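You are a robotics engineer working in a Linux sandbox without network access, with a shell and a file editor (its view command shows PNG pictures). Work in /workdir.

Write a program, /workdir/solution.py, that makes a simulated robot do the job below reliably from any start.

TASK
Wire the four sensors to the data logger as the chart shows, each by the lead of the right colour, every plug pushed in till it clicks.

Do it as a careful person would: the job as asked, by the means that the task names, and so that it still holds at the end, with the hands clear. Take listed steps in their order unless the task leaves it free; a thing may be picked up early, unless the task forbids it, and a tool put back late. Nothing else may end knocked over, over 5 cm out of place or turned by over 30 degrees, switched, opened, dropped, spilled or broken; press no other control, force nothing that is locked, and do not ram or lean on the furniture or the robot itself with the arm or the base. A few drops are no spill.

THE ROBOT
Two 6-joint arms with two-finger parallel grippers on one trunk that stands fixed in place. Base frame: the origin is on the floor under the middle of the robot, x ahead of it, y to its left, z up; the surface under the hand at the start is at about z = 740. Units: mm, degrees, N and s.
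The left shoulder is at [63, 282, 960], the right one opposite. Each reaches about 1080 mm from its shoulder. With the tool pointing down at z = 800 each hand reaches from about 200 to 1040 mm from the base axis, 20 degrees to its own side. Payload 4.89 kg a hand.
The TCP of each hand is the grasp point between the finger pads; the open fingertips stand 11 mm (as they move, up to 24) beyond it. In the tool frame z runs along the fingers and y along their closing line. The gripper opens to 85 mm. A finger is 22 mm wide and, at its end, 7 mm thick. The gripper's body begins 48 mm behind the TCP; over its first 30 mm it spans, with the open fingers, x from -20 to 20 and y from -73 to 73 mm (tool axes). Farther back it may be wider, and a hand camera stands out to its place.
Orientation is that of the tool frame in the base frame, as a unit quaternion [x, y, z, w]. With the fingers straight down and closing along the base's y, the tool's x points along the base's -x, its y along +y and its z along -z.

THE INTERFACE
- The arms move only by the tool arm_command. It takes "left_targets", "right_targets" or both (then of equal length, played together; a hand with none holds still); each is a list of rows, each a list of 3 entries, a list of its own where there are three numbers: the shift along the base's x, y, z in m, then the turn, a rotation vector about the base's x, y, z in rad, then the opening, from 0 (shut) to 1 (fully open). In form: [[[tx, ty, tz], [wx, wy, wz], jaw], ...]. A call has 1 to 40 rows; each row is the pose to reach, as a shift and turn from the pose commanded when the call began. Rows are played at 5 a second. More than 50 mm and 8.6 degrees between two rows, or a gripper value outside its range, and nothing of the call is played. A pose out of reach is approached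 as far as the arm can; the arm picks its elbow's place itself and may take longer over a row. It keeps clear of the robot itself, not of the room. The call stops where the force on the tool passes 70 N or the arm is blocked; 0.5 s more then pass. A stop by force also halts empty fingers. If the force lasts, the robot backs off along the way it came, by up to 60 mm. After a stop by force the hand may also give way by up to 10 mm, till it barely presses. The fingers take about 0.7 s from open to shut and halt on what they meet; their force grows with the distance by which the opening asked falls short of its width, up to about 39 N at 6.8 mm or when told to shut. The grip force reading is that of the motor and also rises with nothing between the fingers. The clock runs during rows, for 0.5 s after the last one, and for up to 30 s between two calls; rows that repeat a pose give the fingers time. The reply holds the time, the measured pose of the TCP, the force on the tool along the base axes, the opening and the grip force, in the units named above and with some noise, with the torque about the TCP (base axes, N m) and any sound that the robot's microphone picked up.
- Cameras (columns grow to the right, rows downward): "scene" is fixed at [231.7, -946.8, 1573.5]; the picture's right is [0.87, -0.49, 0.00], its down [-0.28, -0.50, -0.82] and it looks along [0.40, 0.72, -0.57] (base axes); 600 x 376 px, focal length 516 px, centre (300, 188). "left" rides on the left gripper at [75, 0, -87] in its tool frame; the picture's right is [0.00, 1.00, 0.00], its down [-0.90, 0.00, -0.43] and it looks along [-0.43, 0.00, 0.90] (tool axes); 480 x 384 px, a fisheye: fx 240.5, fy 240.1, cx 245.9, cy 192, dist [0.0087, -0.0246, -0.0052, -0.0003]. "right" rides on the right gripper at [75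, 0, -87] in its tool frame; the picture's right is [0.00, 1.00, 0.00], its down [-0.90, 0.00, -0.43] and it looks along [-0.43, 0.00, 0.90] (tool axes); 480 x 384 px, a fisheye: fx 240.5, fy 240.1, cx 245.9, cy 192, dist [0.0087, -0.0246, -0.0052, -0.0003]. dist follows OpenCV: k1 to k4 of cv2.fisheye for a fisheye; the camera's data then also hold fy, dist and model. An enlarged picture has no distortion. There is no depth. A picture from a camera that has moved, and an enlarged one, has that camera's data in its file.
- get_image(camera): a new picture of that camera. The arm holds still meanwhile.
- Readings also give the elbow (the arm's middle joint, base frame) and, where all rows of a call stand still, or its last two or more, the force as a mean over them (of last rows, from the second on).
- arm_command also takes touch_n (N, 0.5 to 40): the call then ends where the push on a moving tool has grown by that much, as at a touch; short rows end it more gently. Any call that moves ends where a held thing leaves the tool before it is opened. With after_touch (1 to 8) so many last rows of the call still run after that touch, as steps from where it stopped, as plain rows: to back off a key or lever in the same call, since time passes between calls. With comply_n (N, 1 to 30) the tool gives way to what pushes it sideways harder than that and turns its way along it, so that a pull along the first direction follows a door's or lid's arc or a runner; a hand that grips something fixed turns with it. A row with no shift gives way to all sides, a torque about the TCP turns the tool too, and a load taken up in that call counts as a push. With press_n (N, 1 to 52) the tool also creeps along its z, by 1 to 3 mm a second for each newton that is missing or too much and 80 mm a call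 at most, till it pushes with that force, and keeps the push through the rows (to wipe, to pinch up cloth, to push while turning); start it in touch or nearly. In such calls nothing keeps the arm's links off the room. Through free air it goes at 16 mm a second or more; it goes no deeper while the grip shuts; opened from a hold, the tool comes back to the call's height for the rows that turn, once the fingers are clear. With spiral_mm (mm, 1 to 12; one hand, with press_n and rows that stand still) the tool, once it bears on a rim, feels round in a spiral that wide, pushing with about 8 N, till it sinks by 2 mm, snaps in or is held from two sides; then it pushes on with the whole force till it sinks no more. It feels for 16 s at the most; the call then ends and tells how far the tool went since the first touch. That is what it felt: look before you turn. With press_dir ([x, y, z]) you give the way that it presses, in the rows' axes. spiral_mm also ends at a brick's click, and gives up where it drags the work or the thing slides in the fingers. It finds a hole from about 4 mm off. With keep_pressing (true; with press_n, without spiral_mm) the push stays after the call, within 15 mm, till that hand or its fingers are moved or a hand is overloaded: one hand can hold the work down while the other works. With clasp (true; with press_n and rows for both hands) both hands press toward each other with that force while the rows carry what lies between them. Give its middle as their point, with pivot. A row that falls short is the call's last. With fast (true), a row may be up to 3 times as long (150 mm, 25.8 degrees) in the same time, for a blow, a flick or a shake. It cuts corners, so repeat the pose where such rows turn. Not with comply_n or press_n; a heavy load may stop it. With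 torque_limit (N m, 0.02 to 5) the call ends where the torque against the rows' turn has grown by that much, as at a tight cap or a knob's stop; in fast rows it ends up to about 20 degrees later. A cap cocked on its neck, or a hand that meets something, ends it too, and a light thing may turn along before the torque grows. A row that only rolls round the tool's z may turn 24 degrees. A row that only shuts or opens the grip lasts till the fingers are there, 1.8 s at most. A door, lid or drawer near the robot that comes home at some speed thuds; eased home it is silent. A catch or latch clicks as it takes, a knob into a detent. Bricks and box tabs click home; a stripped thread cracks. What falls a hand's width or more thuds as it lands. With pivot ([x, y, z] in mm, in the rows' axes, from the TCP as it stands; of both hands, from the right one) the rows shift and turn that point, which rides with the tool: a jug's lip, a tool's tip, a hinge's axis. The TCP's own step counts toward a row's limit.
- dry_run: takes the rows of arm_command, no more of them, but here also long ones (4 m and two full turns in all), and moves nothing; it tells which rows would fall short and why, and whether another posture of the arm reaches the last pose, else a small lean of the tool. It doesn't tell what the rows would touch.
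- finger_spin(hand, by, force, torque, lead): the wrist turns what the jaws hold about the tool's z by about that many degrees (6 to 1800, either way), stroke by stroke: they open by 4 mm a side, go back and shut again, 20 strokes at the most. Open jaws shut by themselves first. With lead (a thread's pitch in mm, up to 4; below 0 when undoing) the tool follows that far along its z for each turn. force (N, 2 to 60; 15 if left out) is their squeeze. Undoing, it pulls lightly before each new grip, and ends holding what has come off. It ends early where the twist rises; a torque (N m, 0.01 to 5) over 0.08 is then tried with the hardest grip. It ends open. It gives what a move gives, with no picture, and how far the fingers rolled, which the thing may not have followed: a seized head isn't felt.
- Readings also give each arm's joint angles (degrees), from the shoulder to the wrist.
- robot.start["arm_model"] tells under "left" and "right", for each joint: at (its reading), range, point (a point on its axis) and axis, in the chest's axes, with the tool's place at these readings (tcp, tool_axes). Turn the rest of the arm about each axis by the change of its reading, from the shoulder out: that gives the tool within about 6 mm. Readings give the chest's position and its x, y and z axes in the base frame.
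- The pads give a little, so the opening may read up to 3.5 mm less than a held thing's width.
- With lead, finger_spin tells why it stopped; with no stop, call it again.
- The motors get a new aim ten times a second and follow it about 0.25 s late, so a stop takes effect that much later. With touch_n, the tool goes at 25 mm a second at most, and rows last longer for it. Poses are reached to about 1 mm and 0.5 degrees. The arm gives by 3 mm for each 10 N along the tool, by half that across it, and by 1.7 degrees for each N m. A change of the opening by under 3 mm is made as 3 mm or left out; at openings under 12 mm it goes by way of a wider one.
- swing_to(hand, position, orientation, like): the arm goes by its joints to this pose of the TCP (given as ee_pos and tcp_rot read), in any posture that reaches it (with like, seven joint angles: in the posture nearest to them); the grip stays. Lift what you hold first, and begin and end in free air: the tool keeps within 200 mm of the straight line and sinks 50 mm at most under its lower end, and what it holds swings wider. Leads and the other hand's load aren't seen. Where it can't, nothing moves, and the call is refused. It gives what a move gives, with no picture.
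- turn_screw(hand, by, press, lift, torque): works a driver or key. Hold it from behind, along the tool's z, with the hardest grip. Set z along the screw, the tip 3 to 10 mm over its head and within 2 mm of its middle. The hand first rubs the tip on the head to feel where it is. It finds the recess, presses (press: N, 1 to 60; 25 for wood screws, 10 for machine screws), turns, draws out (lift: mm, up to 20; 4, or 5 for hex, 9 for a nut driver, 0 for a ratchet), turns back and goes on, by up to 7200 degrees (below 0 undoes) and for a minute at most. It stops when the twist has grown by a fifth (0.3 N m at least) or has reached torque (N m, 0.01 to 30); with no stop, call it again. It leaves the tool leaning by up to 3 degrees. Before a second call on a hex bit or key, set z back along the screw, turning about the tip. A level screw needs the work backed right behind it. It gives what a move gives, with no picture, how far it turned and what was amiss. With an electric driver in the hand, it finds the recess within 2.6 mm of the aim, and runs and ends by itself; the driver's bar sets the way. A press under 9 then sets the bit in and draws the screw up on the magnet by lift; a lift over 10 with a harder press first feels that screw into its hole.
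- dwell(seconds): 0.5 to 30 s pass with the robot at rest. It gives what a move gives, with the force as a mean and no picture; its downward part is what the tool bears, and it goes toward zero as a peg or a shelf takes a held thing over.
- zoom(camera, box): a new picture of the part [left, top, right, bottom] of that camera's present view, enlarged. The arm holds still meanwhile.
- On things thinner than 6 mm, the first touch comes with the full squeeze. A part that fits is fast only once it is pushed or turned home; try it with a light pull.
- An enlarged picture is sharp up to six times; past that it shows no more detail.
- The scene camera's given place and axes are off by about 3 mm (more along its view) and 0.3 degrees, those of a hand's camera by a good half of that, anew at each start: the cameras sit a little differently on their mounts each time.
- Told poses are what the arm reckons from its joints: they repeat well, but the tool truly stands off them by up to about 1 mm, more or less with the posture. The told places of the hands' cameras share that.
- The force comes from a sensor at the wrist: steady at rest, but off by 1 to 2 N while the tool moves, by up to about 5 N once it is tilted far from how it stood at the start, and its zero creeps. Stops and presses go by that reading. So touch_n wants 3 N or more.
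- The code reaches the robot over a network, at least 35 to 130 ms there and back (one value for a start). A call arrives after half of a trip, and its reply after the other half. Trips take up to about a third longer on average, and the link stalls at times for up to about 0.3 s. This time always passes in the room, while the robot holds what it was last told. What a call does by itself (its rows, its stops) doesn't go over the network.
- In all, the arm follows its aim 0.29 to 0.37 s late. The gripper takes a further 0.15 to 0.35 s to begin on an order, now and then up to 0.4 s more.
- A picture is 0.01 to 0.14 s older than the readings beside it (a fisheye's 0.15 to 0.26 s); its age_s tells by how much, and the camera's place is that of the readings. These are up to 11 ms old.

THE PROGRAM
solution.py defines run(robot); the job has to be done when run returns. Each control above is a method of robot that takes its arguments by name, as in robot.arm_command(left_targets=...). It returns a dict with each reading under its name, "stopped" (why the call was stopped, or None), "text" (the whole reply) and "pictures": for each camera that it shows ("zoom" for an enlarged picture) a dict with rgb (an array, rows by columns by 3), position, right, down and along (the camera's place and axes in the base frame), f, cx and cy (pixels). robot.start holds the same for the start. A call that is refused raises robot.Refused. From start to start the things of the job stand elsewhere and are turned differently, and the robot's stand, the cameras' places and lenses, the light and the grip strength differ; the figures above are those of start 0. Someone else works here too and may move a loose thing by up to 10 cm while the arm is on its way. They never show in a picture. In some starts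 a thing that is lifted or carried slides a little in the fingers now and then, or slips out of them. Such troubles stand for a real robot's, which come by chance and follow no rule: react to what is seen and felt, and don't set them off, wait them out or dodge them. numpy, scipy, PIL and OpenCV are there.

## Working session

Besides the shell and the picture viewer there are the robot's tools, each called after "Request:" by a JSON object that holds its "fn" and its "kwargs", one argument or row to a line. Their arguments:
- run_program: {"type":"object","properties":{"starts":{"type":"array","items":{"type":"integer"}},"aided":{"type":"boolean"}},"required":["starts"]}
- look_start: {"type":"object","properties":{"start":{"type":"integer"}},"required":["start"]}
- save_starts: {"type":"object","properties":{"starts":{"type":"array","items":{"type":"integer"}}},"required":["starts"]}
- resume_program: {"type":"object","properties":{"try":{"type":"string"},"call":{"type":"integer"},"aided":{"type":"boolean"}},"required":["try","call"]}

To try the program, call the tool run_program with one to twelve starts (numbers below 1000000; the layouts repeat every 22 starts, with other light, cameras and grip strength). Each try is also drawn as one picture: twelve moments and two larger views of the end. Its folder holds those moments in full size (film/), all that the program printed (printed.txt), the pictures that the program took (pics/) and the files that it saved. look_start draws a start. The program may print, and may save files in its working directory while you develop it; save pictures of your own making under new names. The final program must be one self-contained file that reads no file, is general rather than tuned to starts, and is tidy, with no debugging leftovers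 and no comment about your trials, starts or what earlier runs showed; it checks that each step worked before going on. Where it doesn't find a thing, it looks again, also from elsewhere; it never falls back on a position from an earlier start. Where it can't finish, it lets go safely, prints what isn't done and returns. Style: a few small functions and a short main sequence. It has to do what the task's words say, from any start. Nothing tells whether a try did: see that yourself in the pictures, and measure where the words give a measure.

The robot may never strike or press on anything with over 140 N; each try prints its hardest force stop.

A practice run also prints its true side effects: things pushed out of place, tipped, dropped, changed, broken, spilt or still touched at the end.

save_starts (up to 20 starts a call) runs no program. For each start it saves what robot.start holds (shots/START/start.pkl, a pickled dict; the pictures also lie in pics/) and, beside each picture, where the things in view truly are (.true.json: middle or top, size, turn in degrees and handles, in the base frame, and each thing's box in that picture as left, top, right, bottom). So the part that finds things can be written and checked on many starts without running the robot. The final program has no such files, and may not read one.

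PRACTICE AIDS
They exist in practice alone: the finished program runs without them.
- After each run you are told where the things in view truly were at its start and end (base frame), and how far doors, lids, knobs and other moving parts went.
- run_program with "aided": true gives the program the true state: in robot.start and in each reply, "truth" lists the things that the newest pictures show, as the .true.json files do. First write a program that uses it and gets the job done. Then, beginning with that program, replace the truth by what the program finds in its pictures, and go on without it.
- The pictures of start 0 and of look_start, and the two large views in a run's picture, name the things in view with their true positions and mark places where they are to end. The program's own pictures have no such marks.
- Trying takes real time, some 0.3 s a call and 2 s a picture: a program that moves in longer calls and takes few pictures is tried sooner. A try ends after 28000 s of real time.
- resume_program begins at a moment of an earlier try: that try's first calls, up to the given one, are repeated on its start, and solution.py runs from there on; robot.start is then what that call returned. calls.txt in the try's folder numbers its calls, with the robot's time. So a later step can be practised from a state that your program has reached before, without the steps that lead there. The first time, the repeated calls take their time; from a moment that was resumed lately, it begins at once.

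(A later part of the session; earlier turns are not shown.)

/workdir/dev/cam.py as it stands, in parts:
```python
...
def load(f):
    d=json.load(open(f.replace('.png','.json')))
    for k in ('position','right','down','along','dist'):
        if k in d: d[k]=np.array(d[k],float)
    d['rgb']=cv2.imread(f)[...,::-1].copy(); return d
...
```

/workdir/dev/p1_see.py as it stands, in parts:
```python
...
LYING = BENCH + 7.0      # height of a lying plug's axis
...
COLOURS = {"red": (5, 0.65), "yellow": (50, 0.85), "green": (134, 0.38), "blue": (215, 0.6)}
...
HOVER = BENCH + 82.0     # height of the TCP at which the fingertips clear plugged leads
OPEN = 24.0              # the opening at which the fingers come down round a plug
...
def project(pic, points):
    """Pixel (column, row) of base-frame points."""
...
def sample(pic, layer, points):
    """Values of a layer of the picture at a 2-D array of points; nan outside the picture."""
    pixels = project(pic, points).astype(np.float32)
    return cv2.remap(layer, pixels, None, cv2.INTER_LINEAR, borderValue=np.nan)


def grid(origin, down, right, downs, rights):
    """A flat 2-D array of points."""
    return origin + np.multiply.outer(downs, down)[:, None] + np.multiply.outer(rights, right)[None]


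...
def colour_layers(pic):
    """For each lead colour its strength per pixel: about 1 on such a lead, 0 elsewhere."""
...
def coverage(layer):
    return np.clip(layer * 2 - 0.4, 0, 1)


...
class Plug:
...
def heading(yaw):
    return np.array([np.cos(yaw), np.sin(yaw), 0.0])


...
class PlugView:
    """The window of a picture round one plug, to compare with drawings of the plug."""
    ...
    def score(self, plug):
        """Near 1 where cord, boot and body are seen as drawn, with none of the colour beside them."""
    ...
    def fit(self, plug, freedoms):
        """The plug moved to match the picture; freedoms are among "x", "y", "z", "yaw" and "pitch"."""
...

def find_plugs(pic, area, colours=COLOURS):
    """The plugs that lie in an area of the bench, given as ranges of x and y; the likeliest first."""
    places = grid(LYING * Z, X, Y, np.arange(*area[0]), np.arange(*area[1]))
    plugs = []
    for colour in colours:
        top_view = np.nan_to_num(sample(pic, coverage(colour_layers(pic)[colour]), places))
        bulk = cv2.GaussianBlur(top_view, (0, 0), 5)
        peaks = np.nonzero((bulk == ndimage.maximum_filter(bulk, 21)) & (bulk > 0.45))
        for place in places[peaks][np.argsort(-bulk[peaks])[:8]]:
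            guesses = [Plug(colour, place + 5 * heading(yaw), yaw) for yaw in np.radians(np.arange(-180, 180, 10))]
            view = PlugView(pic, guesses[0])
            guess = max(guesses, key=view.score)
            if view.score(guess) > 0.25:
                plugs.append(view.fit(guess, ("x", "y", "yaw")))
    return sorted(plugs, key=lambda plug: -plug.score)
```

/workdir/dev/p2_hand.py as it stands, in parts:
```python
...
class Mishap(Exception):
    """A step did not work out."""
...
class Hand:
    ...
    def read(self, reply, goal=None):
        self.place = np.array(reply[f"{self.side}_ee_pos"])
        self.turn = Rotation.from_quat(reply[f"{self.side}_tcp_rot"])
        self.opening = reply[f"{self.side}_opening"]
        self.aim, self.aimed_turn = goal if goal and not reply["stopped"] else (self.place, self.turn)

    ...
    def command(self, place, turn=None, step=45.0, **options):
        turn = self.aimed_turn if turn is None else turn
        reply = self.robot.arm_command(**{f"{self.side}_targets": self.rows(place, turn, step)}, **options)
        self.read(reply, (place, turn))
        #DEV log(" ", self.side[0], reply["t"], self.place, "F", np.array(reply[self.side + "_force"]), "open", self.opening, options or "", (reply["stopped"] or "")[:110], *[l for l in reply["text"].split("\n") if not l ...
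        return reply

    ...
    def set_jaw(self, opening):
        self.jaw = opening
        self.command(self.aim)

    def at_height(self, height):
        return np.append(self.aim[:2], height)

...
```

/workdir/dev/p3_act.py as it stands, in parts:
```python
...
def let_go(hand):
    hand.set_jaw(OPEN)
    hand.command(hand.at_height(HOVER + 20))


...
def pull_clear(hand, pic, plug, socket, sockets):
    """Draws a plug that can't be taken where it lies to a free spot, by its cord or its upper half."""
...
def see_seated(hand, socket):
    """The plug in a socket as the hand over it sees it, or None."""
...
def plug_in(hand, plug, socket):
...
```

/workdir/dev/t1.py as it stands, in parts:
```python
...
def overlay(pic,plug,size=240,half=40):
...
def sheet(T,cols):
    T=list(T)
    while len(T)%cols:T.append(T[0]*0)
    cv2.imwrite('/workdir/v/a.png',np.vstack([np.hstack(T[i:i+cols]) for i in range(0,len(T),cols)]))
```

```bash
cd /workdir; cat dev/p2_hand.py; cat dev/mk.sh dev/devhead.py
```

```text
# ---------------------------------------------------------------- hands

class Mishap(Exception):
    """A step did not work out."""


def posture(yaw=0.0, lean=LEAN):
    """The fingers pointing down, turned by yaw (rad), their tips leaning forward by so many degrees."""
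    return Rotation.from_euler("ZY", [yaw, -np.radians(lean)]) * Rotation.from_quat([0, 1, 0, 0])


class Hand:
    """One arm. place and turn are the measured pose of its TCP, aim and aimed_turn the commanded one."""

    def __init__(self, robot, side):
        self.robot, self.side = robot, side
        self.outward = Y if side == "left" else -Y
        self.jaw = 85.0
        self.read(robot.start)

    def read(self, reply, goal=None):
        self.place = np.array(reply[f"{self.side}_ee_pos"])
        self.turn = Rotation.from_quat(reply[f"{self.side}_tcp_rot"])
        self.opening = reply[f"{self.side}_opening"]
        self.aim, self.aimed_turn = goal if goal and not reply["stopped"] else (self.place, self.turn)

    def row(self, place, turn):
        return [((place - self.aim) / 1000).tolist(), (turn * self.aimed_turn.inv()).as_rotvec().tolist(), self.jaw / 85]

    def rows(self, place, turn, step=45.0):
        """A straight move in steps of about that many mm, and a row to settle."""
        shift, swing, jaw = self.row(place, turn)
        count = min(int(max(np.linalg.norm(shift) * 1000 / step, np.linalg.norm(swing) / 0.14)) + 1, 38)
        return [[[s * share for s in shift], [w * share for w in swing], jaw]
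                for share in [k / count for k in range(1, count + 1)] + [1.0]]

    def command(self, place, turn=None, step=45.0, **options):
        turn = self.aimed_turn if turn is None else turn
        reply = self.robot.arm_command(**{f"{self.side}_targets": self.rows(place, turn, step)}, **options)
        self.read(reply, (place, turn))
        #DEV log(" ", self.side[0], reply["t"], self.place, "F", np.array(reply[self.side + "_force"]), "open", self.opening, options or "", (reply["stopped"] or "")[:110], *[l for l in reply["text"].split("\n") if not l.startswith(("left", "right", "chest", "t:", "stopped"))])
        return reply

    def move(self, place, turn=None, **options):
        """Goes to a pose through free air."""
        stopped = self.command(place, turn, **options)["stopped"]
        if stopped or np.linalg.norm(self.place - place) > 6:
            self.aim, self.aimed_turn = self.place, self.turn
            raise Mishap(stopped or "a pose was not reached")

    def carry(self, place, turn=None):
        """Moves a lead, and stops before a snagged cord pulls hard."""
        self.move(place, turn, step=10.0, touch_n=6)

    def feel(self, shift, force, step=2.0):
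        """Goes slowly till the push grows by that force."""
        return self.command(self.aim + shift, step=step, touch_n=force)

    def set_jaw(self, opening):
        self.jaw = opening
        self.command(self.aim)

    def at_height(self, height):
        return np.append(self.aim[:2], height)

    def reaches(self, poses):
        reply = self.robot.dry_run(**{f"{self.side}_targets": [self.row(*pose) for pose in poses]})
        #DEV "fall short" in reply["text"] and log("dry", self.side, reply["text"])
        return "fall short" not in reply["text"]

    def picture(self, box=None):
        if box:
            return self.robot.zoom(camera=self.side, box=box)["pictures"]["zoom"]
        return self.robot.get_image(camera=self.side)["pictures"][self.side]


def move_both(hands, middle, spread, lean):
    """Puts the open hands to either side of a point."""
    goals = [(np.add(middle, spread * hand.outward), posture(0, lean)) for hand in hands]
    for hand in hands:
        hand.jaw = 85.0
    rows = [hand.rows(*goal) for hand, goal in zip(hands, goals)]
    left, right = (own + own[-1:] * (max(map(len, rows)) - len(own)) for own in rows)
    reply = hands[0].robot.arm_command(left_targets=left, right_targets=right)
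    for hand, goal in zip(hands, goals):
        hand.read(reply, goal if np.linalg.norm(reply[f"{hand.side}_ee_pos"] - goal[0]) < 6 else None)
    #DEV log("both", reply["t"], hands[0].place, hands[1].place, reply["stopped"] or "", *[l for l in reply["text"].split("\n") if not l.startswith(("left", "right", "chest", "t:", "stopped"))])
#!/bin/bash
# usage: mk.sh part...   builds a development solution.py
cd /workdir && cat dev/p1_see.py dev/devhead.py dev/p2_hand.py "$@" | sed 's/#DEV //' > solution.py && python3 -c "import ast;ast.parse(open('solution.py').read())"


np.set_printoptions(precision=1, suppress=True, linewidth=200)
likeness_log, patch_log = [], []
def log(*a):
    with open("log.txt", "a") as f:
        print(*a, file=f)
SPITE = False
```

```bash
cd /workdir; cat dev/p3_act.py
```

```text
# ---------------------------------------------------------------- looking round

@dataclass(eq=False)
class Socket:
    name: str
    colour: str          # of the lead that belongs in it
    place: np.ndarray
    seat: tuple = None   # once a plug has clicked in: the hand, where its TCP stood, and the plug as then seen
    misses: int = 0      # failed tries since its plug was last pulled clear
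    pulls: int = 0


def look_at_chart(hands):
    for middle, spread, lean in (((780, 0, 1140), 170, 36), ((740, -120, 1120), 170, 42), ((740, 120, 1120), 170, 42),
                                 ((720, 0, 1080), 280, 46), ((820, 0, 1160), 150, 30)):
        move_both(hands, middle, spread, lean)
        for hand, box in zip(hands, ([60, 30, 280, 230], [212, 30, 432, 230])):
            chart = read_chart(hand.picture(box))
            if chart:
                return chart
    raise Mishap("the chart could not be read")


def look_at_sockets(hands, chart):
    """The eight sockets, from left to right."""
    pics = []
    for middle in ((690, 0, 900), (660, -70, 900), (720, 60, 910), (620, 0, 890)):
        move_both(hands, middle, 190, 48)
        pics += [hand.picture(box) for hand in hands for box in ([65, 110, 285, 200], [207, 110, 427, 200])]
        places = find_sockets(pics[-4:]) or find_sockets(pics)
        if places:
            sockets = [Socket(name, colour, places[name]) for colour, names in chart.items() for name in names]
            return sorted(sockets, key=lambda socket: -socket.place[1])
    raise Mishap("the sockets could not be found")


def middle_of(sockets):
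    return np.median([socket.place for socket in sockets], axis=0)


def is_loose(plug, pic, sockets):
    """False for a plug that sits in its socket and only seems to lie on the bench."""
    eye = pic["position"]
    raised = eye + (plug.place - eye) * (eye[2] - SOCKET) / (eye[2] - LYING)
    return all(np.linalg.norm(raised + COLLAR * X - socket.place) > 16
               for socket in sockets if socket.seat and socket.colour == plug.colour)


def crowding(pic, plug):
    """How many square mm of cord and other plugs lie where the fingers would come down round a plug."""
    across = np.arange(-21.0, 21.5)
    spots = grid(plug.at(GRIP) - 3 * Z, plug.axis, heading(plug.yaw + np.pi / 2), np.arange(-13.0, 16.0), across)
    return sum(np.nansum(coverage(sample(pic, layer, spots)) * (np.abs(across) > 12 if colour == plug.colour else 1))
               for colour, layer in colour_layers(pic).items())


def survey(hands, sockets, first_view):
    """{loose plug: its crowding} for the colours still wanted, the likeliest plugs first."""
    middle = middle_of(sockets)
    colours = {socket.colour for socket in sockets if not socket.seat}
    for view in range(first_view, first_view + len(BENCH_VIEWS)):
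        shift, spread, least_score = BENCH_VIEWS[view % len(BENCH_VIEWS)]
        move_both(hands, middle + shift, spread, 5)
        seen = []
        for hand in hands:
            pic = hand.picture()
            area = ((middle[0] - 400, middle[0] + 20), (hand.place[1] - 330, hand.place[1] + 330))
            seen += [(plug, crowding(pic, plug), abs(plug.place[1] - hand.place[1]))
                     for plug in find_plugs(pic, area, colours) if plug.score > least_score and is_loose(plug, pic, sockets)]
        plugs = {}
        for plug, crowd, _ in sorted(seen, key=lambda entry: entry[2] / 2000 - entry[0].score):
            if all(other.colour != plug.colour or np.linalg.norm(other.place - plug.place) > 25 for other in plugs):
                plugs[plug] = crowd
        #DEV for plug, crowd in plugs.items(): log("   seen", plug.colour, plug.place, round(np.degrees(plug.yaw)), round(plug.score, 2), round(crowd))
        if plugs:
            return plugs
    raise Mishap("no loose plug was found")


def spanned(socket, sockets):
    """How many empty sockets lie between the two sockets of this one's lead."""
    first, last = [k for k, other in enumerate(sockets) if other.colour == socket.colour]
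    return sum(not other.seat for other in sockets[first + 1:last])


def choose(plugs, sockets):
    """The next plug and its socket. Inner leads go before those that arch over them, and a plug that lies
    free, and whose cord will spare the other plugs, before the rest."""
    def cost(job):
        plug, socket = job
        cord = np.linspace(socket.place - 70 * X, plug.at(-170), 40)[:, :2]
        covered = sum(np.interp(np.linalg.norm(cord - other.place[:2], axis=1).min(), (20, 50), (1, 0))
                      for other in plugs if other is not plug)
        #DEV if SPITE: return -covered - min(plugs[plug], 30) + 2 * socket.misses + spanned(socket, sockets) * (12 if socket.name in CHANNELS else 0)
        arching = spanned(socket, sockets) * (12 if socket.name in CHANNELS else 0.2)
        return arching + min(plugs[plug], 30) / 5 + covered + socket.misses - plug.score

    jobs = []
    for colour in COLOURS:
        empty = [socket for socket in sockets if socket.colour == colour and not socket.seat]
        ends = [plug for plug in plugs if plug.colour == colour][:len(empty)]
        if len(ends) == 2:
            jobs += zip(sorted(ends, key=lambda plug: -plug.place[1]), empty)
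        elif ends:
            jobs.append((ends[0], min(empty, key=lambda socket: abs(socket.place[1] - ends[0].place[1]))))
    return min(jobs, key=cost)


# ---------------------------------------------------------------- taking a plug

def wrap(angle):
    return (angle + np.pi) % (2 * np.pi) - np.pi


def grip_yaw(plug):
    """The hand's yaw for a plug; one that points at the robot is taken the other way round."""
    yaw = wrap(plug.yaw)
    return yaw if abs(yaw) < 1.8 else yaw - np.copysign(np.pi, yaw)


def over(plug, height):
    """The hand's pose over a plug."""
    return np.append((plug.at(GRIP) - 3.5 * heading(grip_yaw(plug)))[:2], height), posture(grip_yaw(plug))


def has_room(plug, face):
    """Whether the gripper clears the boxes when it takes the plug."""
    return over(plug, TOUCH)[0][0] + 60 * abs(np.sin(plug.yaw)) + 20 < face


def make_way(hand, sockets):
    aside = np.array([middle_of(sockets)[0] - 300, 0, 1000]) + 430 * hand.outward
    if np.linalg.norm(hand.place - aside) > 20:
        hand.move(aside, posture(0, 5))


def choose_hand(hands, plug, socket, sockets):
    """The hand that reaches the plug and its socket, or else the plug alone; the other one makes way."""
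    needs = [over(plug, HOVER), over(plug, TOUCH - 5), (socket.place - 10 * X + 20 * Z, posture())]
    order = hands if socket in sockets[:4] else hands[::-1]
    for poses in (needs, needs[:2]):
        for hand, other in (order, order[::-1]):
            make_way(other, sockets)
            if hand.reaches(poses):
                return hand, poses is needs
    raise Mishap("no hand reaches the plug")


def look_closely(hand, plug, sockets):
    """Hovers over a plug and finds it anew."""
    hand.jaw = OPEN
    for _ in range(3):
        place, turn = over(plug, HOVER)
        hand.move(np.minimum(place, [middle_of(sockets)[0] - 55, np.inf, np.inf]), turn)
        pic, last = hand.picture(), plug
        found = find_plugs(pic, [(centre - 40, centre + 40) for centre in plug.place[:2]], [plug.colour])
        found.append(PlugView(pic, plug).fit(plug, ("x", "y", "yaw")))
        plug = max(found, key=lambda other: other.score * is_loose(other, pic, sockets))
        #DEV log("   close", plug.place, round(np.degrees(plug.yaw)), round(plug.score, 2), round(crowding(pic, plug)))
        if plug.score < 0.4 or not is_loose(plug, pic, sockets):
            break
        if np.linalg.norm(plug.at(20) - last.at(20)) < 12:
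            return plug, pic
    raise Mishap("the plug is no longer where it was seen")


def reach_down(hand, plug):
    """Lowers the open fingers round a plug till they touch. Gives their height above the bench."""
    hand.move(*over(plug, HOVER))
    hand.feel((TOUCH - 6 - HOVER) * Z, 5, step=3.0)
    #DEV log("   touch", round(hand.place[2] - TOUCH, 1))
    return hand.place[2] - TOUCH


def let_go(hand):
    hand.set_jaw(OPEN)
    hand.command(hand.at_height(HOVER + 20))


def see_in_hand(hand, guess, freedoms):
    """The held plug as the hand's camera shows it, and that picture."""
    pic = hand.picture([181, 170, 311, 300])
    view = PlugView(pic, guess)
    plug = view.fit(guess, freedoms)
    hidden = 1 - view.open[view.draw(plug, [(BODY, 1)]) > 0].mean()
    #DEV log("   in hand", plug.place, plug.place - guess.place, np.degrees([plug.yaw, plug.pitch]), round(plug.score, 2), round(hidden, 2))
    if plug.score < 0.55 or hidden > 0.1 or not 11 < hand.opening < 15.5:
        raise Mishap("the fingers do not hold the plug alone")
    return plug, pic


def pick(hand, plug):
    """Grips a lying plug. Gives a function that tells where it should be from then on."""
    if reach_down(hand, plug) > 2.5:
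        raise Mishap("the fingers came down on something")
    hand.move(hand.aim + 1.3 * Z)
    hand.set_jaw(0.0)
    plug, _ = see_in_hand(hand, plug, ("x", "y", "yaw"))
    place, axis = hand.turn.inv().apply([plug.place - hand.place, plug.axis])

    def held():
        x, y, z = hand.turn.apply(axis)
        return Plug(plug.colour, hand.place + hand.turn.apply(place), np.arctan2(y, x), np.arcsin(z))
    return held


def put_back(hand, pose):
    """Lays down what the hand may still hold, at the pose at which it was taken."""
    if hand.opening > 2:
        hand.command(hand.at_height(HOVER), step=10.0, touch_n=10)
        hand.command(np.append(pose[0][:2], HOVER), pose[1], step=10.0, touch_n=10)
        hand.feel((pose[0][2] - hand.aim[2]) * Z, 5, step=4.0)


# ---------------------------------------------------------------- freeing a plug

def cord_grips(pic, plug):
    """Stretches of the cord behind a plug, each as a plug that would be gripped there."""
    point, yaw = plug.at(-27) - 3 * Z, plug.yaw
    for _ in range(7):
        yaws = yaw + np.radians([0, -5, 5, -10, 10, -16, 16, -24, 24, -32, 32])
        rays = np.array([point - np.outer(np.arange(4, 24), heading(way)) for way in yaws])
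        yaw = yaws[np.nansum(coverage(sample(pic, colour_layers(pic)[plug.colour], rays)), axis=1).argmax()]
        point = point - 14 * heading(yaw)
        yield Plug(plug.colour, point - GRIP * heading(yaw) + 3 * Z, yaw)


def free_spot(pic, plug, socket, sockets):
    """A place near a plug and toward its socket that is clear of cords and boxes, and leaves the lead slack."""
    places = grid(plug.place - 3 * Z, X, Y, np.arange(-160, 100, 2.0), np.arange(-160, 160, 2.0))
    taken = sample(pic, sum(colour_layers(pic).values()), places) > 0.35
    room = np.minimum(ndimage.distance_transform_edt(~taken, 2.0), 40)
    cost = np.linalg.norm(places - plug.place, axis=2) / 5 + np.abs(places[..., 1] - socket.place[1]) / 7 - room
    cost += np.maximum(np.abs(socket.place[0] - 175 - places[..., 0]) - 70, 0)
    for other in sockets:
        if other.seat and other.colour == plug.colour:
            cost += np.maximum(np.linalg.norm(places - other.place, axis=2) - 330, 0)
    return places.reshape(-1, 3)[cost.argmin()]


def pull_clear(hand, pic, plug, socket, sockets):
    """Draws a plug that can't be taken where it lies to a free spot, by its cord or its upper half."""
    face = middle_of(sockets)[0]
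    cords = [grip for grip in cord_grips(pic, plug) if crowding(pic, grip) < 5 and has_room(grip, face)]
    grips = cords[:1] + [plug] * bool(has_room(plug, face)) + cords[2::2]
    if not grips:
        raise Mishap("there is no room to take the lead")
    grip = grips[socket.pulls % len(grips)]
    socket.pulls, socket.misses = socket.pulls + 1, 0
    spot = free_spot(pic, plug, socket, sockets) - np.linalg.norm(plug.place - grip.place) * X
    #DEV log("PULL", "body" if grip is plug else "cord", grip.place, round(np.degrees(grip.yaw)), "to", spot)
    height = reach_down(hand, grip)
    if height > (6.5 if grip is plug else 2.5):
        raise Mishap("the fingers came down on something")
    low = TOUCH + (max(height + 0.8, 4.6) if grip is plug else height + 0.6)
    hand.move(hand.at_height(low))
    hand.set_jaw(0.0)
    hand.carry(hand.at_height(low + 2) - np.clip(hand.aim[0] - face + 280, 0, 40) * grip.axis)
    hand.carry(np.append(spot[:2], low + 12), posture(np.clip(grip_yaw(grip) - wrap(grip.yaw), -1.7, 1.7)))
    hand.feel(-11 * Z, 5, step=3.0)


# ---------------------------------------------------------------- plugging in

def line_up(hand, held, socket):
    """Brings the pin of the held plug before the socket."""
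    hand.carry(hand.at_height(HOVER))
    offset = (posture() * hand.turn.inv()).apply(hand.place - held().at(TIP))
    hand.carry(np.append((socket.place - 20 * X + offset)[:2], HOVER), posture())
    for _ in range(3):
        hand.move(socket.place - 20 * X + offset, step=15.0)
        plug, pic = see_in_hand(hand, held(), ("x", "y", "yaw", "pitch"))
        if np.linalg.norm(plug.place - held().place) > 2.2 or abs(plug.pitch) > np.radians(6):
            raise Mishap("the plug has slid in the fingers")
        last, socket.place = socket.place, close_ring(pic, socket.place)
        if abs(socket.place[1] - last[1]) < 2.5:
            break
    hand.move(socket.place - 7 * X + offset)


def push_home(hand):
    """Pushes the plug in till it clicks, feeling for the hole if the pin meets the rim."""
    before = hand.aim
    clicked = "snap" in hand.feel(33 * X, 20)["text"]
    #DEV log("   went", round(hand.place[0] - before[0], 1), clicked, (hand.place - before)[1:])
    if not clicked:
        hand.command(hand.aim - 2 * X)
        clicked = "snap" in hand.command(hand.aim, press_n=28, spiral_mm=6, press_dir=[1, 0, 0])["text"]
        #DEV log("   went", round(hand.place[0] - before[0], 1), clicked, (hand.place - before)[1:])
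    if not clicked:
        hand.feel((before[0] - 10 - hand.aim[0]) * X, 25, step=5.0)
        raise Mishap("the plug did not click")
    press(hand, 5)


def press(hand):
    """Presses the held plug against its stop and eases off."""
    hand.command(hand.aim + 5 * X, step=2.0)
    hand.command(hand.aim - 4 * X)


def see_seated(hand, socket):
    """The plug in a socket as the hand over it sees it, or None."""
    guess = Plug(socket.colour, socket.place - COLLAR * X, 0.0)
    view = PlugView(hand.picture([191, 132, 301, 242]), guess)
    plug = view.fit(guess, ("x", "y", "yaw"))
    #DEV log("   seated", socket.name, plug.place - guess.place, round(np.degrees(plug.yaw), 1), round(plug.score, 2), view.shows(plug), (plug.place - socket.seat[2].place).round(2).tolist() if socket.seat else "")
    return plug if view.shows(plug) and np.linalg.norm(plug.place - guess.place) < 14 else None


def leave_seated(hand, socket):
    """Lets go of a plug that is home, and notes how it sits."""
    place, socket.seat = hand.place, None
    let_go(hand)
    plug = see_seated(hand, socket)
    if not plug:
        raise Mishap("the plug did not stay in its socket")
    socket.seat = hand, place, plug


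def plug_in(hand, plug, socket):
    held = pick(hand, plug)
    taken_at = hand.aim, hand.aimed_turn
    try:
        line_up(hand, held, socket)
        push_home(hand)
    except Mishap:
        put_back(hand, taken_at)
        raise
    leave_seated(hand, socket)


def connect(hands, plug, socket, sockets):
    """Puts one plug into its socket, or else moves it to where it can be taken."""
    socket.misses += 1
    hand, reaches_socket = choose_hand(hands, plug, socket, sockets)
    plug, pic = look_closely(hand, plug, sockets)
    free = crowding(pic, plug) < 5 and has_room(plug, middle_of(sockets)[0]) and abs(wrap(plug.yaw)) < 1.8
    try:
        if free and reaches_socket and socket.misses <= 3:
            return plug_in(hand, plug, socket)
        pull_clear(hand, pic, plug, socket, sockets)
    except Mishap:
        let_go(hand)
        raise
    let_go(hand)


def is_still_home(hands, socket, sockets):
    """Looks at a plug again, since tugs on its cord may have drawn it out, and presses it back if need be."""
    hand, place, before = socket.seat
    make_way(hands[hand is hands[0]], sockets)
    hand.jaw = OPEN
    hand.move(np.append(place[:2], HOVER + 20), posture())
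    plug = see_seated(hand, socket)
    if not plug:
        socket.seat = None
    elif plug.place[0] > before.place[0] - 0.5 and abs(plug.yaw - before.yaw) < np.radians(2.5):
        return True
    else:
        #DEV log("PRESS AGAIN", socket.name)
        hand.move(hand.aim + (plug.place[0] - before.place[0] - 1) * X)
        if not hand.feel((place[2] - hand.aim[2]) * Z, 8, step=4.0)["stopped"]:
            hand.set_jaw(0.0)
            hand.feel(25 * X, 20)
            press(hand)
        leave_seated(hand, socket)
    return False


def run(robot):
    hands = [Hand(robot, "left"), Hand(robot, "right")]
    try:
        sockets = look_at_sockets(hands, look_at_chart(hands))
    except Mishap as mishap:
        return print(f"Nothing is wired: {mishap}.")
    #DEV log({s.name: s.place for s in sockets}, [s.colour for s in sockets])
    failures = 0
    for _ in range(32):
        try:
            if not all(socket.seat for socket in sockets):
                plug, socket = choose(survey(hands, sockets, max(failures - 1, 0)), sockets)
                #DEV log("JOB", plug.colour, plug.place, socket.name)
                connect(hands, plug, socket, sockets)
            elif all([is_still_home(hands, socket, sockets) for socket in sockets]):
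                break
            failures = 0
        except (Mishap, robot.Refused) as mishap:
            #DEV log("MISHAP", mishap)
            failures += 1
    move_both(hands, middle_of(sockets) + (-220, 0, 220), 250, 5)
    missing = [socket.name for socket in sockets if not socket.seat]
    print(f"Not wired: {', '.join(missing)}." if missing else "All eight plugs are in.")
```

```bash
cd /workdir; sed -i 's/    press(hand, 5)/    press(hand)/' dev/p3_act.py; cat dev/t9.py; cat dev/t1.py | head -60; ls runs; nproc
```

```text
import t1
from t1 import *
src=open('/workdir/dev/p1_see.py').read()
for th in ('0.45','0.38','0.33'):
  G={}; exec(src.replace('bulk > 0.45','bulk > '+th),G); t=time.time(); print(th)
  for f in sorted(glob.glob('/workdir/runs/010_start4/pics/*_*t.png')):
    n=int(f.split('/')[-1][:3])
    if 256<=n<=312:
        p=load(f); R=G['find_plugs'](p,((480,860),(p['position'][1]-330,p['position'][1]+330)),['red'])
        print(n,[(int(q.place[0]),int(q.place[1]),int(np.degrees(q.yaw)),round(float(q.score),2)) for q in R if q.score>.3],end=' ')
  print(time.time()-t)
import sys,glob,time; sys.path.insert(0,'/workdir/dev')
from cam import load
exec(open('/workdir/dev/p1_see.py').read().replace('#DEV ',''))
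np.set_printoptions(precision=2,suppress=True,linewidth=200)
import itertools
def margin(L):
    s=sorted(sum(L[i,p[i]] for i in range(4)) for p in itertools.permutations(range(4))); return s[-1]-s[-2]
def tile(P,cols,w=140,h=56):
    T=[cv2.resize(cv2.normalize(np.nan_to_num(p,nan=np.nanmedian(p)),None,0,255,cv2.NORM_MINMAX).astype(np.uint8),(w,h)) for p in P]
    while len(T)%cols:T.append(T[0]*0)
    return np.vstack([np.hstack(T[i:i+cols]) for i in range(0,len(T),cols)])
patch_log=[];likeness_log=[]
if __name__=='__main__':
  for d in sorted(glob.glob('/workdir/runs/007_*')):
    Z_=sorted(glob.glob(d+'/pics/*zoom.png'))
    for f in Z_[:2]:
        likeness_log.clear(); r=read_chart(load(f))
        print(d[-2:],r and ' '.join(c[0]+s[:3]+n for c,(s,n) in r.items()),[(round(margin(L),2),round(float(L.max(1).min()),2)) for L in likeness_log])
  cv2.imwrite('/workdir/v/a.png',tile(patch_log,8))
  LP=[]
  for d in sorted(glob.glob('/workdir/runs/007_*')):
    Z_=sorted(glob.glob(d+'/pics/*zoom.png'))
    t=time.time();s=''
    for f in Z_[2:]:
        p=load(f); R=sorted(find_rings(p),key=lambda r:-r[1][1])
        s+=' | '+' '.join(f'({q[0]:.0f},{q[1]:.0f}:{sc:.2f})' for sc,q in R)
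        LP+=[label_patch(p,q,29) for sc,q in R]
    print(d[-2:],round(time.time()-t,1),s)
  cv2.imwrite('/workdir/v/b.png',tile(LP,12))
  a=cv2.imread('/workdir/v/a.png');b=cv2.imread('/workdir/v/b.png'); a=np.pad(a,((0,0),(0,b.shape[1]-a.shape[1]),(0,0)))
  cv2.imwrite('/workdir/v/a.png',np.vstack([a[:400],b]))
def overlay(pic,plug,size=240,half=40):
    v=PlugView(pic,plug); h,w=v.seen.shape
    crop=cv2.warpAffine(pic['rgb'],np.column_stack([np.eye(2),-v.low])*v.scale,(w,h)); s=size/max(h,w)
    out=[]
    for im in (crop,np.dstack([v.seen,v.dark,1-v.open])*255):
        im=cv2.resize(im.astype(np.uint8),None,fx=s,fy=s,interpolation=cv2.INTER_LINEAR)
        for part in (CORD,BOOT,BODY):
            c=(((outline(pic,plug,part)-v.low)*v.scale+.5)*s-.5).round().astype(np.int32); cv2.polylines(im,[cv2.convexHull(c)],True,(255,0,255),1)
        t=np.zeros((size,size,3),np.uint8); t[:im.shape[0],:im.shape[1]]=im[:size,:size]; out.append(t)
    cv2.putText(out[0],f'{plug.score:.2f}',(2,12),0,.45,(255,255,255),1)
    return np.hstack(out)[...,::-1]
def sheet(T,cols):
    T=list(T)
    while len(T)%cols:T.append(T[0]*0)
    cv2.imwrite('/workdir/v/a.png',np.vstack([np.hstack(T[i:i+cols]) for i in range(0,len(T),cols)]))
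002_start1
004_start0
005_start0
006_start12
006_start15
006_start20
007_start22
007_start23
007_start24
007_start25
007_start26
007_start27
007_start28
007_start29
007_start30
007_start31
007_start32
008_start0
009_start0
009_start1
009_start2
009_start3
010_start0
010_start4
010_start5
010_start6
010_start7
010_start8
2
```

```bash
cd /workdir/dev; cat > t10.py <<'EOF'
import t1
from t1 import *
T=[]
true=np.array([780,-152,LYING])
for f in sorted(glob.glob('/workdir/runs/010_start4/pics/*_*t.png')):
    n=int(f.split('/')[-1][:3])
    if 256<=n<=312:
        p=load(f)
        px=project(p,true)
        if not (20<px[0]<460 and 20<px[1]<364): continue
        R=find_plugs(p,((740,820),(-192,-112)),['red'])
        g=Plug('red',true,np.radians(-36)); v=PlugView(p,g); q=v.fit(g,("x","y","yaw"))
        print(n,p['position'].round(),[(int(q.place[0]),int(q.place[1]),int(np.degrees(q.yaw)),round(float(q.score),2)) for q in R],'from truth',(int(q.place[0]),int(q.place[1]),int(np.degrees(q.yaw)),round(float(q.score),2)))
        T.append(overlay(p,q,200))
sheet(T[:16],4)
EOF
python3 t10.py
```

```text
256 [ 632.  242. 1029.] [(776, -140, 124, 0.44)] from truth (778, -144, -37, 0.44)
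257 [ 632. -139. 1028.] [(777, -153, -155, 0.34)] from truth (778, -153, -36, 0.64)
260 [698. -49. 988.] [(779, -151, -36, 0.68)] from truth (779, -151, -36, 0.68)
264 [699. -93. 894.] [(781, -146, 12, 0.28)] from truth (781, -148, -35, 0.68)
266 [ 632.  242. 1030.] [(777, -141, 124, 0.43)] from truth (779, -144, -36, 0.45)
267 [ 632. -139. 1029.] [(777, -153, -156, 0.33)] from truth (778, -152, -36, 0.65)
270 [697. -48. 989.] [(777, -148, 16, 0.32)] from truth (779, -151, -36, 0.68)
272 [ 547.  172. 1029.] [(780, -144, 27, 0.39)] from truth (778, -145, -36, 0.46)
273 [ 548. -169. 1029.] [(780, -153, -1, 0.44)] from truth (778, -153, -35, 0.59)
278 [ 681. -151.  894.] [(782, -147, 1, 0.39)] from truth (781, -148, -36, 0.76)
280 [ 632.  242. 1029.] [(776, -140, 125, 0.42)] from truth (779, -143, -37, 0.44)
281 [ 632. -138. 1029.] [(776, -153, -155, 0.33)] from truth (778, -153, -36, 0.64)
284 [697. -48. 989.] [(777, -148, 18, 0.34)] from truth (778, -151, -36, 0.68)
286 [ 547.  172. 1029.] [(780, -144, 29, 0.39)] from truth (778, -145, -36, 0.47)
287 [ 547. -169. 1028.] [(780, -153, 0, 0.39)] from truth (778, -153, -35, 0.61)
290 [ 667. -288. 1028.] [(780, -153, -35, 0.68)] from truth (780, -153, -35, 0.68)
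294 [699. -96. 893.] [(780, -145, 14, 0.28)] from truth (781, -148, -36, 0.7)
296 [ 633.  242. 1029.] [(778, -140, 125, 0.41)] from truth (780, -144, -37, 0.37)
297 [ 632. -138. 1029.] [(777, -152, -156, 0.33)] from truth (778, -152, -36, 0.65)
301 [697. -49. 989.] [(777, -148, 17, 0.33)] from truth (778, -152, -36, 0.67)
303 [ 547.  172. 1029.] [(777, -143, 122, 0.33)] from truth (778, -145, -37, 0.46)
304 [ 548. -169. 1028.] [(780, -153, 0, 0.4)] from truth (778, -153, -36, 0.62)
307 [ 667. -289. 1029.] [(779, -153, -36, 0.68)] from truth (780, -153, -35, 0.68)
311 [699. -95. 894.] [(781, -148, -36, 0.72)] from truth (781, -148, -36, 0.72)
```

View /workdir/v/a.png

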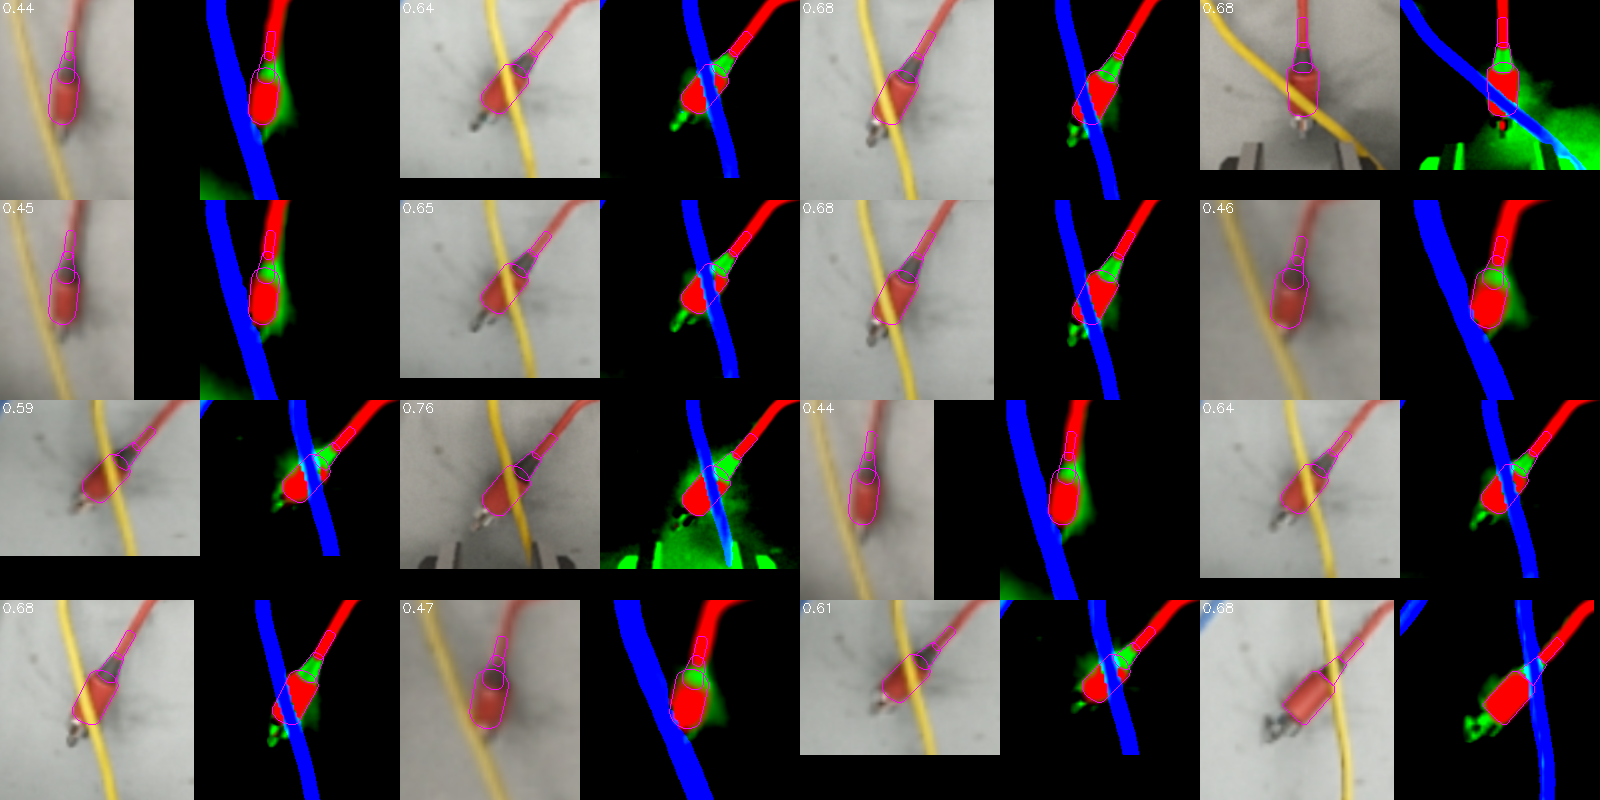

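```bash
cd /workdir/dev; python3 - <<'EOF'
s=open('p1_see.py').read()
old=s[s.index("def find_plugs("):]
new='''def match_plug(pic, colour, blob):
    """The plug that best explains a blob of its colour, of which a crossing cord may hide a part."""
    view = PlugView(pic, Plug(colour, blob, 0.0))
    fits = []
    for ahead in (5, 0, 10):
        guess = max((Plug(colour, blob + ahead * heading(yaw), yaw) for yaw in np.radians(np.arange(-180, 180, 10))), key=view.score)
        fits.append(view.fit(guess, ("x", "y", "yaw")) if view.score(guess) > 0.2 else guess)
        if fits[-1].score > 0.6:
            break
    return max(fits, key=lambda plug: plug.score)


def find_plugs(pic, area, colours=COLOURS):
    """The plugs that lie in an area of the bench, given as ranges of x and y; the likeliest first."""
    places = grid(LYING * Z, X, Y, np.arange(*area[0]), np.arange(*area[1]))
    plugs = []
    for colour in colours:
        top_view = np.nan_to_num(sample(pic, coverage(colour_layers(pic)[colour]), places))
        bulk = cv2.GaussianBlur(top_view, (0, 0), 5)
        peaks = np.nonzero((bulk == ndimage.maximum_filter(bulk, 21)) & (bulk > 0.4))
        plugs += [match_plug(pic, colour, blob) for blob in places[peaks][np.argsort(-bulk[peaks])[:8]]]
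    return sorted(plugs, key=lambda plug: -plug.score)
'''
open('p1_see.py','w').write(s.replace(old,new))
EOF
time python3 t10.py
```

```text
256 [ 632.  242. 1029.] [(778, -142, -37, 0.48), (733, -102, 133, 0.24)] from truth (778, -144, -37, 0.44)
257 [ 632. -139. 1028.] [(779, -152, -36, 0.65), (742, -131, -59, 0.0)] from truth (778, -153, -36, 0.64)
260 [698. -49. 988.] [(779, -151, -36, 0.68), (742, -130, -59, 0.0)] from truth (779, -151, -36, 0.68)
264 [699. -93. 894.] [(781, -148, -36, 0.69)] from truth (781, -148, -35, 0.68)
266 [ 632.  242. 1030.] [(779, -142, -36, 0.47), (732, -102, 133, 0.24)] from truth (779, -144, -36, 0.45)
267 [ 632. -139. 1029.] [(778, -152, -36, 0.65), (742, -131, -59, 0.0)] from truth (778, -152, -36, 0.65)
270 [697. -48. 989.] [(778, -151, -36, 0.68), (742, -130, -59, 0.0)] from truth (779, -151, -36, 0.68)
272 [ 547.  172. 1029.] [(777, -144, -36, 0.47), (732, -105, 134, 0.22)] from truth (778, -145, -36, 0.46)
273 [ 548. -169. 1029.] [(778, -153, -36, 0.59), (747, -133, -49, 0.24)] from truth (778, -153, -35, 0.59)
278 [ 681. -151.  894.] [(781, -148, -36, 0.75)] from truth (781, -148, -36, 0.76)
280 [ 632.  242. 1029.] [(778, -142, -37, 0.49), (733, -102, 134, 0.23)] from truth (779, -143, -37, 0.44)
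281 [ 632. -138. 1029.] [(778, -153, -36, 0.64), (742, -132, -59, 0.0)] from truth (778, -153, -36, 0.64)
284 [697. -48. 989.] [(778, -151, -36, 0.68), (742, -130, -59, 0.0)] from truth (778, -151, -36, 0.68)
286 [ 547.  172. 1029.] [(778, -144, -36, 0.49), (735, -110, 150, 0.0)] from truth (778, -145, -36, 0.47)
287 [ 547. -169. 1028.] [(778, -153, -35, 0.61), (741, -128, 154, 0.27)] from truth (778, -153, -35, 0.61)
290 [ 667. -288. 1028.] [(780, -153, -35, 0.68), (732, -120, 146, 0.21)] from truth (780, -153, -35, 0.68)
294 [699. -96. 893.] [(781, -148, -36, 0.7)] from truth (781, -148, -36, 0.7)
296 [ 633.  242. 1029.] [(780, -142, -36, 0.46), (744, -114, 146, 0.22)] from truth (780, -144, -37, 0.37)
297 [ 632. -138. 1029.] [(778, -152, -36, 0.65), (742, -131, -59, 0.0)] from truth (778, -152, -36, 0.65)
301 [697. -49. 989.] [(778, -152, -36, 0.67), (742, -130, -59, 0.0)] from truth (778, -152, -36, 0.67)
303 [ 547.  172. 1029.] [(778, -143, -36, 0.49), (732, -104, 135, 0.23)] from truth (778, -145, -37, 0.46)
304 [ 548. -169. 1028.] [(778, -153, -36, 0.62), (740, -128, 153, 0.26)] from truth (778, -153, -36, 0.62)
307 [ 667. -289. 1029.] [(780, -153, -35, 0.68), (731, -120, 146, 0.22)] from truth (780, -153, -35, 0.68)
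311 [699. -95. 894.] [(782, -148, -36, 0.73)] from truth (781, -148, -36, 0.72)
real	0m8.753s
user	0m8.201s
sys	0m0.137s
```

```bash
cd /workdir/dev; cat > t11.py <<'EOF'
import t1,sys,random
from t1 import *
T=[];S=[]
F=[f for f in sorted(glob.glob('/workdir/runs/010_start*/pics/*_*t.png'))]
random.seed(1); random.shuffle(F); t=time.time(); n=0
for f in F:
    p=load(f)
    if not 980<p['position'][2]<1040 or p['along'][2]>-0.8: continue
    n+=1
    if n>70: break
    R=find_plugs(p,((430,820),(p['position'][1]-330,p['position'][1]+330)))
    for q in R:
        S.append(q.score)
        if 0.38<q.score<0.56: T.append((q.score,overlay(p,q,130)))
print(n,time.time()-t,np.histogram(S,np.arange(0,1.01,.1))[0],len(T))
T.sort(key=lambda e:-e[0])
sheet([t for _,t in T[::max(1,len(T)//48)]][:48],6)
EOF
python3 t11.py
```

```text
71 191.42642641067505 [978  49 284  91  32  31  49 101   7   0] 54
```

View /workdir/v/a.png

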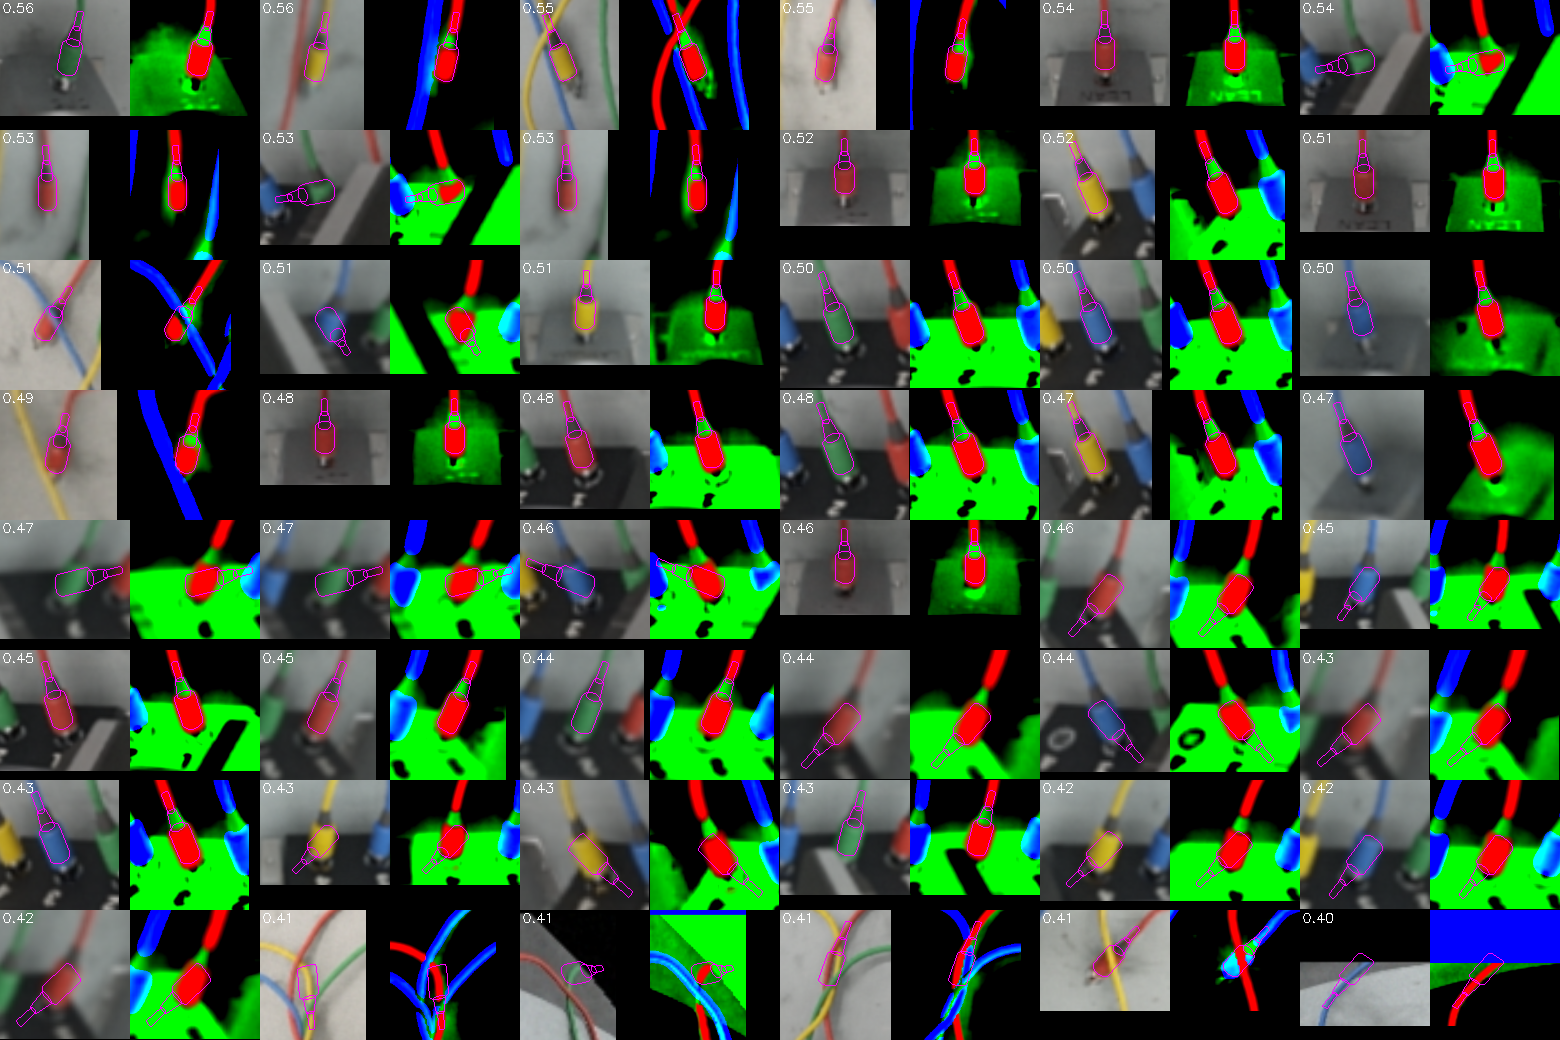

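```bash
cd /workdir/dev; python3 - <<'EOF'
s=open('p1_see.py').read()
s=s.replace("(bulk > 0.4))","(bulk > 0.45))")
open('p1_see.py','w').write(s)
s=open('p3_act.py').read()
s=s.replace('''def let_go(hand):
    hand.set_jaw(OPEN)
    hand.command(hand.at_height(HOVER + 20))
''','''def let_go(hand):
    """Opens the fingers and lifts them clear."""
    if hand.jaw < OPEN:
        hand.set_jaw(OPEN)
    if hand.aim[2] < HOVER + 15:
        hand.command(hand.at_height(HOVER + 20))
''')
s=s.replace('''            return plug_in(hand, plug, socket)
        pull_clear(hand, pic, plug, socket, sockets)
    except Mishap:
        let_go(hand)
        raise
    let_go(hand)
''','''            plug_in(hand, plug, socket)
        else:
            pull_clear(hand, pic, plug, socket, sockets)
    finally:
        let_go(hand)
''')
s=s.replace('''    place, socket.seat = hand.place, None
    let_go(hand)
    plug = see_seated(hand, socket)
    if not plug:
        raise Mishap("the plug did not stay in its socket")
    socket.seat = hand, place, plug
''','''    place, socket.seat = hand.place, None
    let_go(hand)
    plug = see_seated(hand, socket)
    if not plug:
        raise Mishap("the plug did not stay in its socket")
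    socket.seat = hand, place, plug
''')
open('p3_act.py','w').write(s)
EOF
./mk.sh dev/p3_act.py; cat sum.py
```

```text
import sys,glob,re
import numpy as np
for d in sorted(sum((glob.glob(f'/workdir/runs/{a}*') for a in sys.argv[1:]),[])):
    try: L=open(d+'/log.txt').read().split('\n')
    except FileNotFoundError: print(d,'no log'); continue
    s=''
    for l in L:
        if l.startswith('JOB'): s+=' '+l.split()[-1][:3]
        elif l.startswith('PULL'): s+='(pull '+l.split()[1]+')'
        elif l.startswith('MISHAP'): s+='(!'+l[7:].replace('stopped in row','').replace('the ','')[:44]+')'
        elif l.startswith('PRESS'): s+='(press again)'
        elif l.startswith('dry'): s+='(dry)'
        elif l.startswith('   went') and 'False' in l: s+='(miss)'
        if 'heard' in l and 'heard: snap' not in l: s+='('+l[l.index('heard'):][:20]+')'
    print(d.split('/')[-1],s)
```

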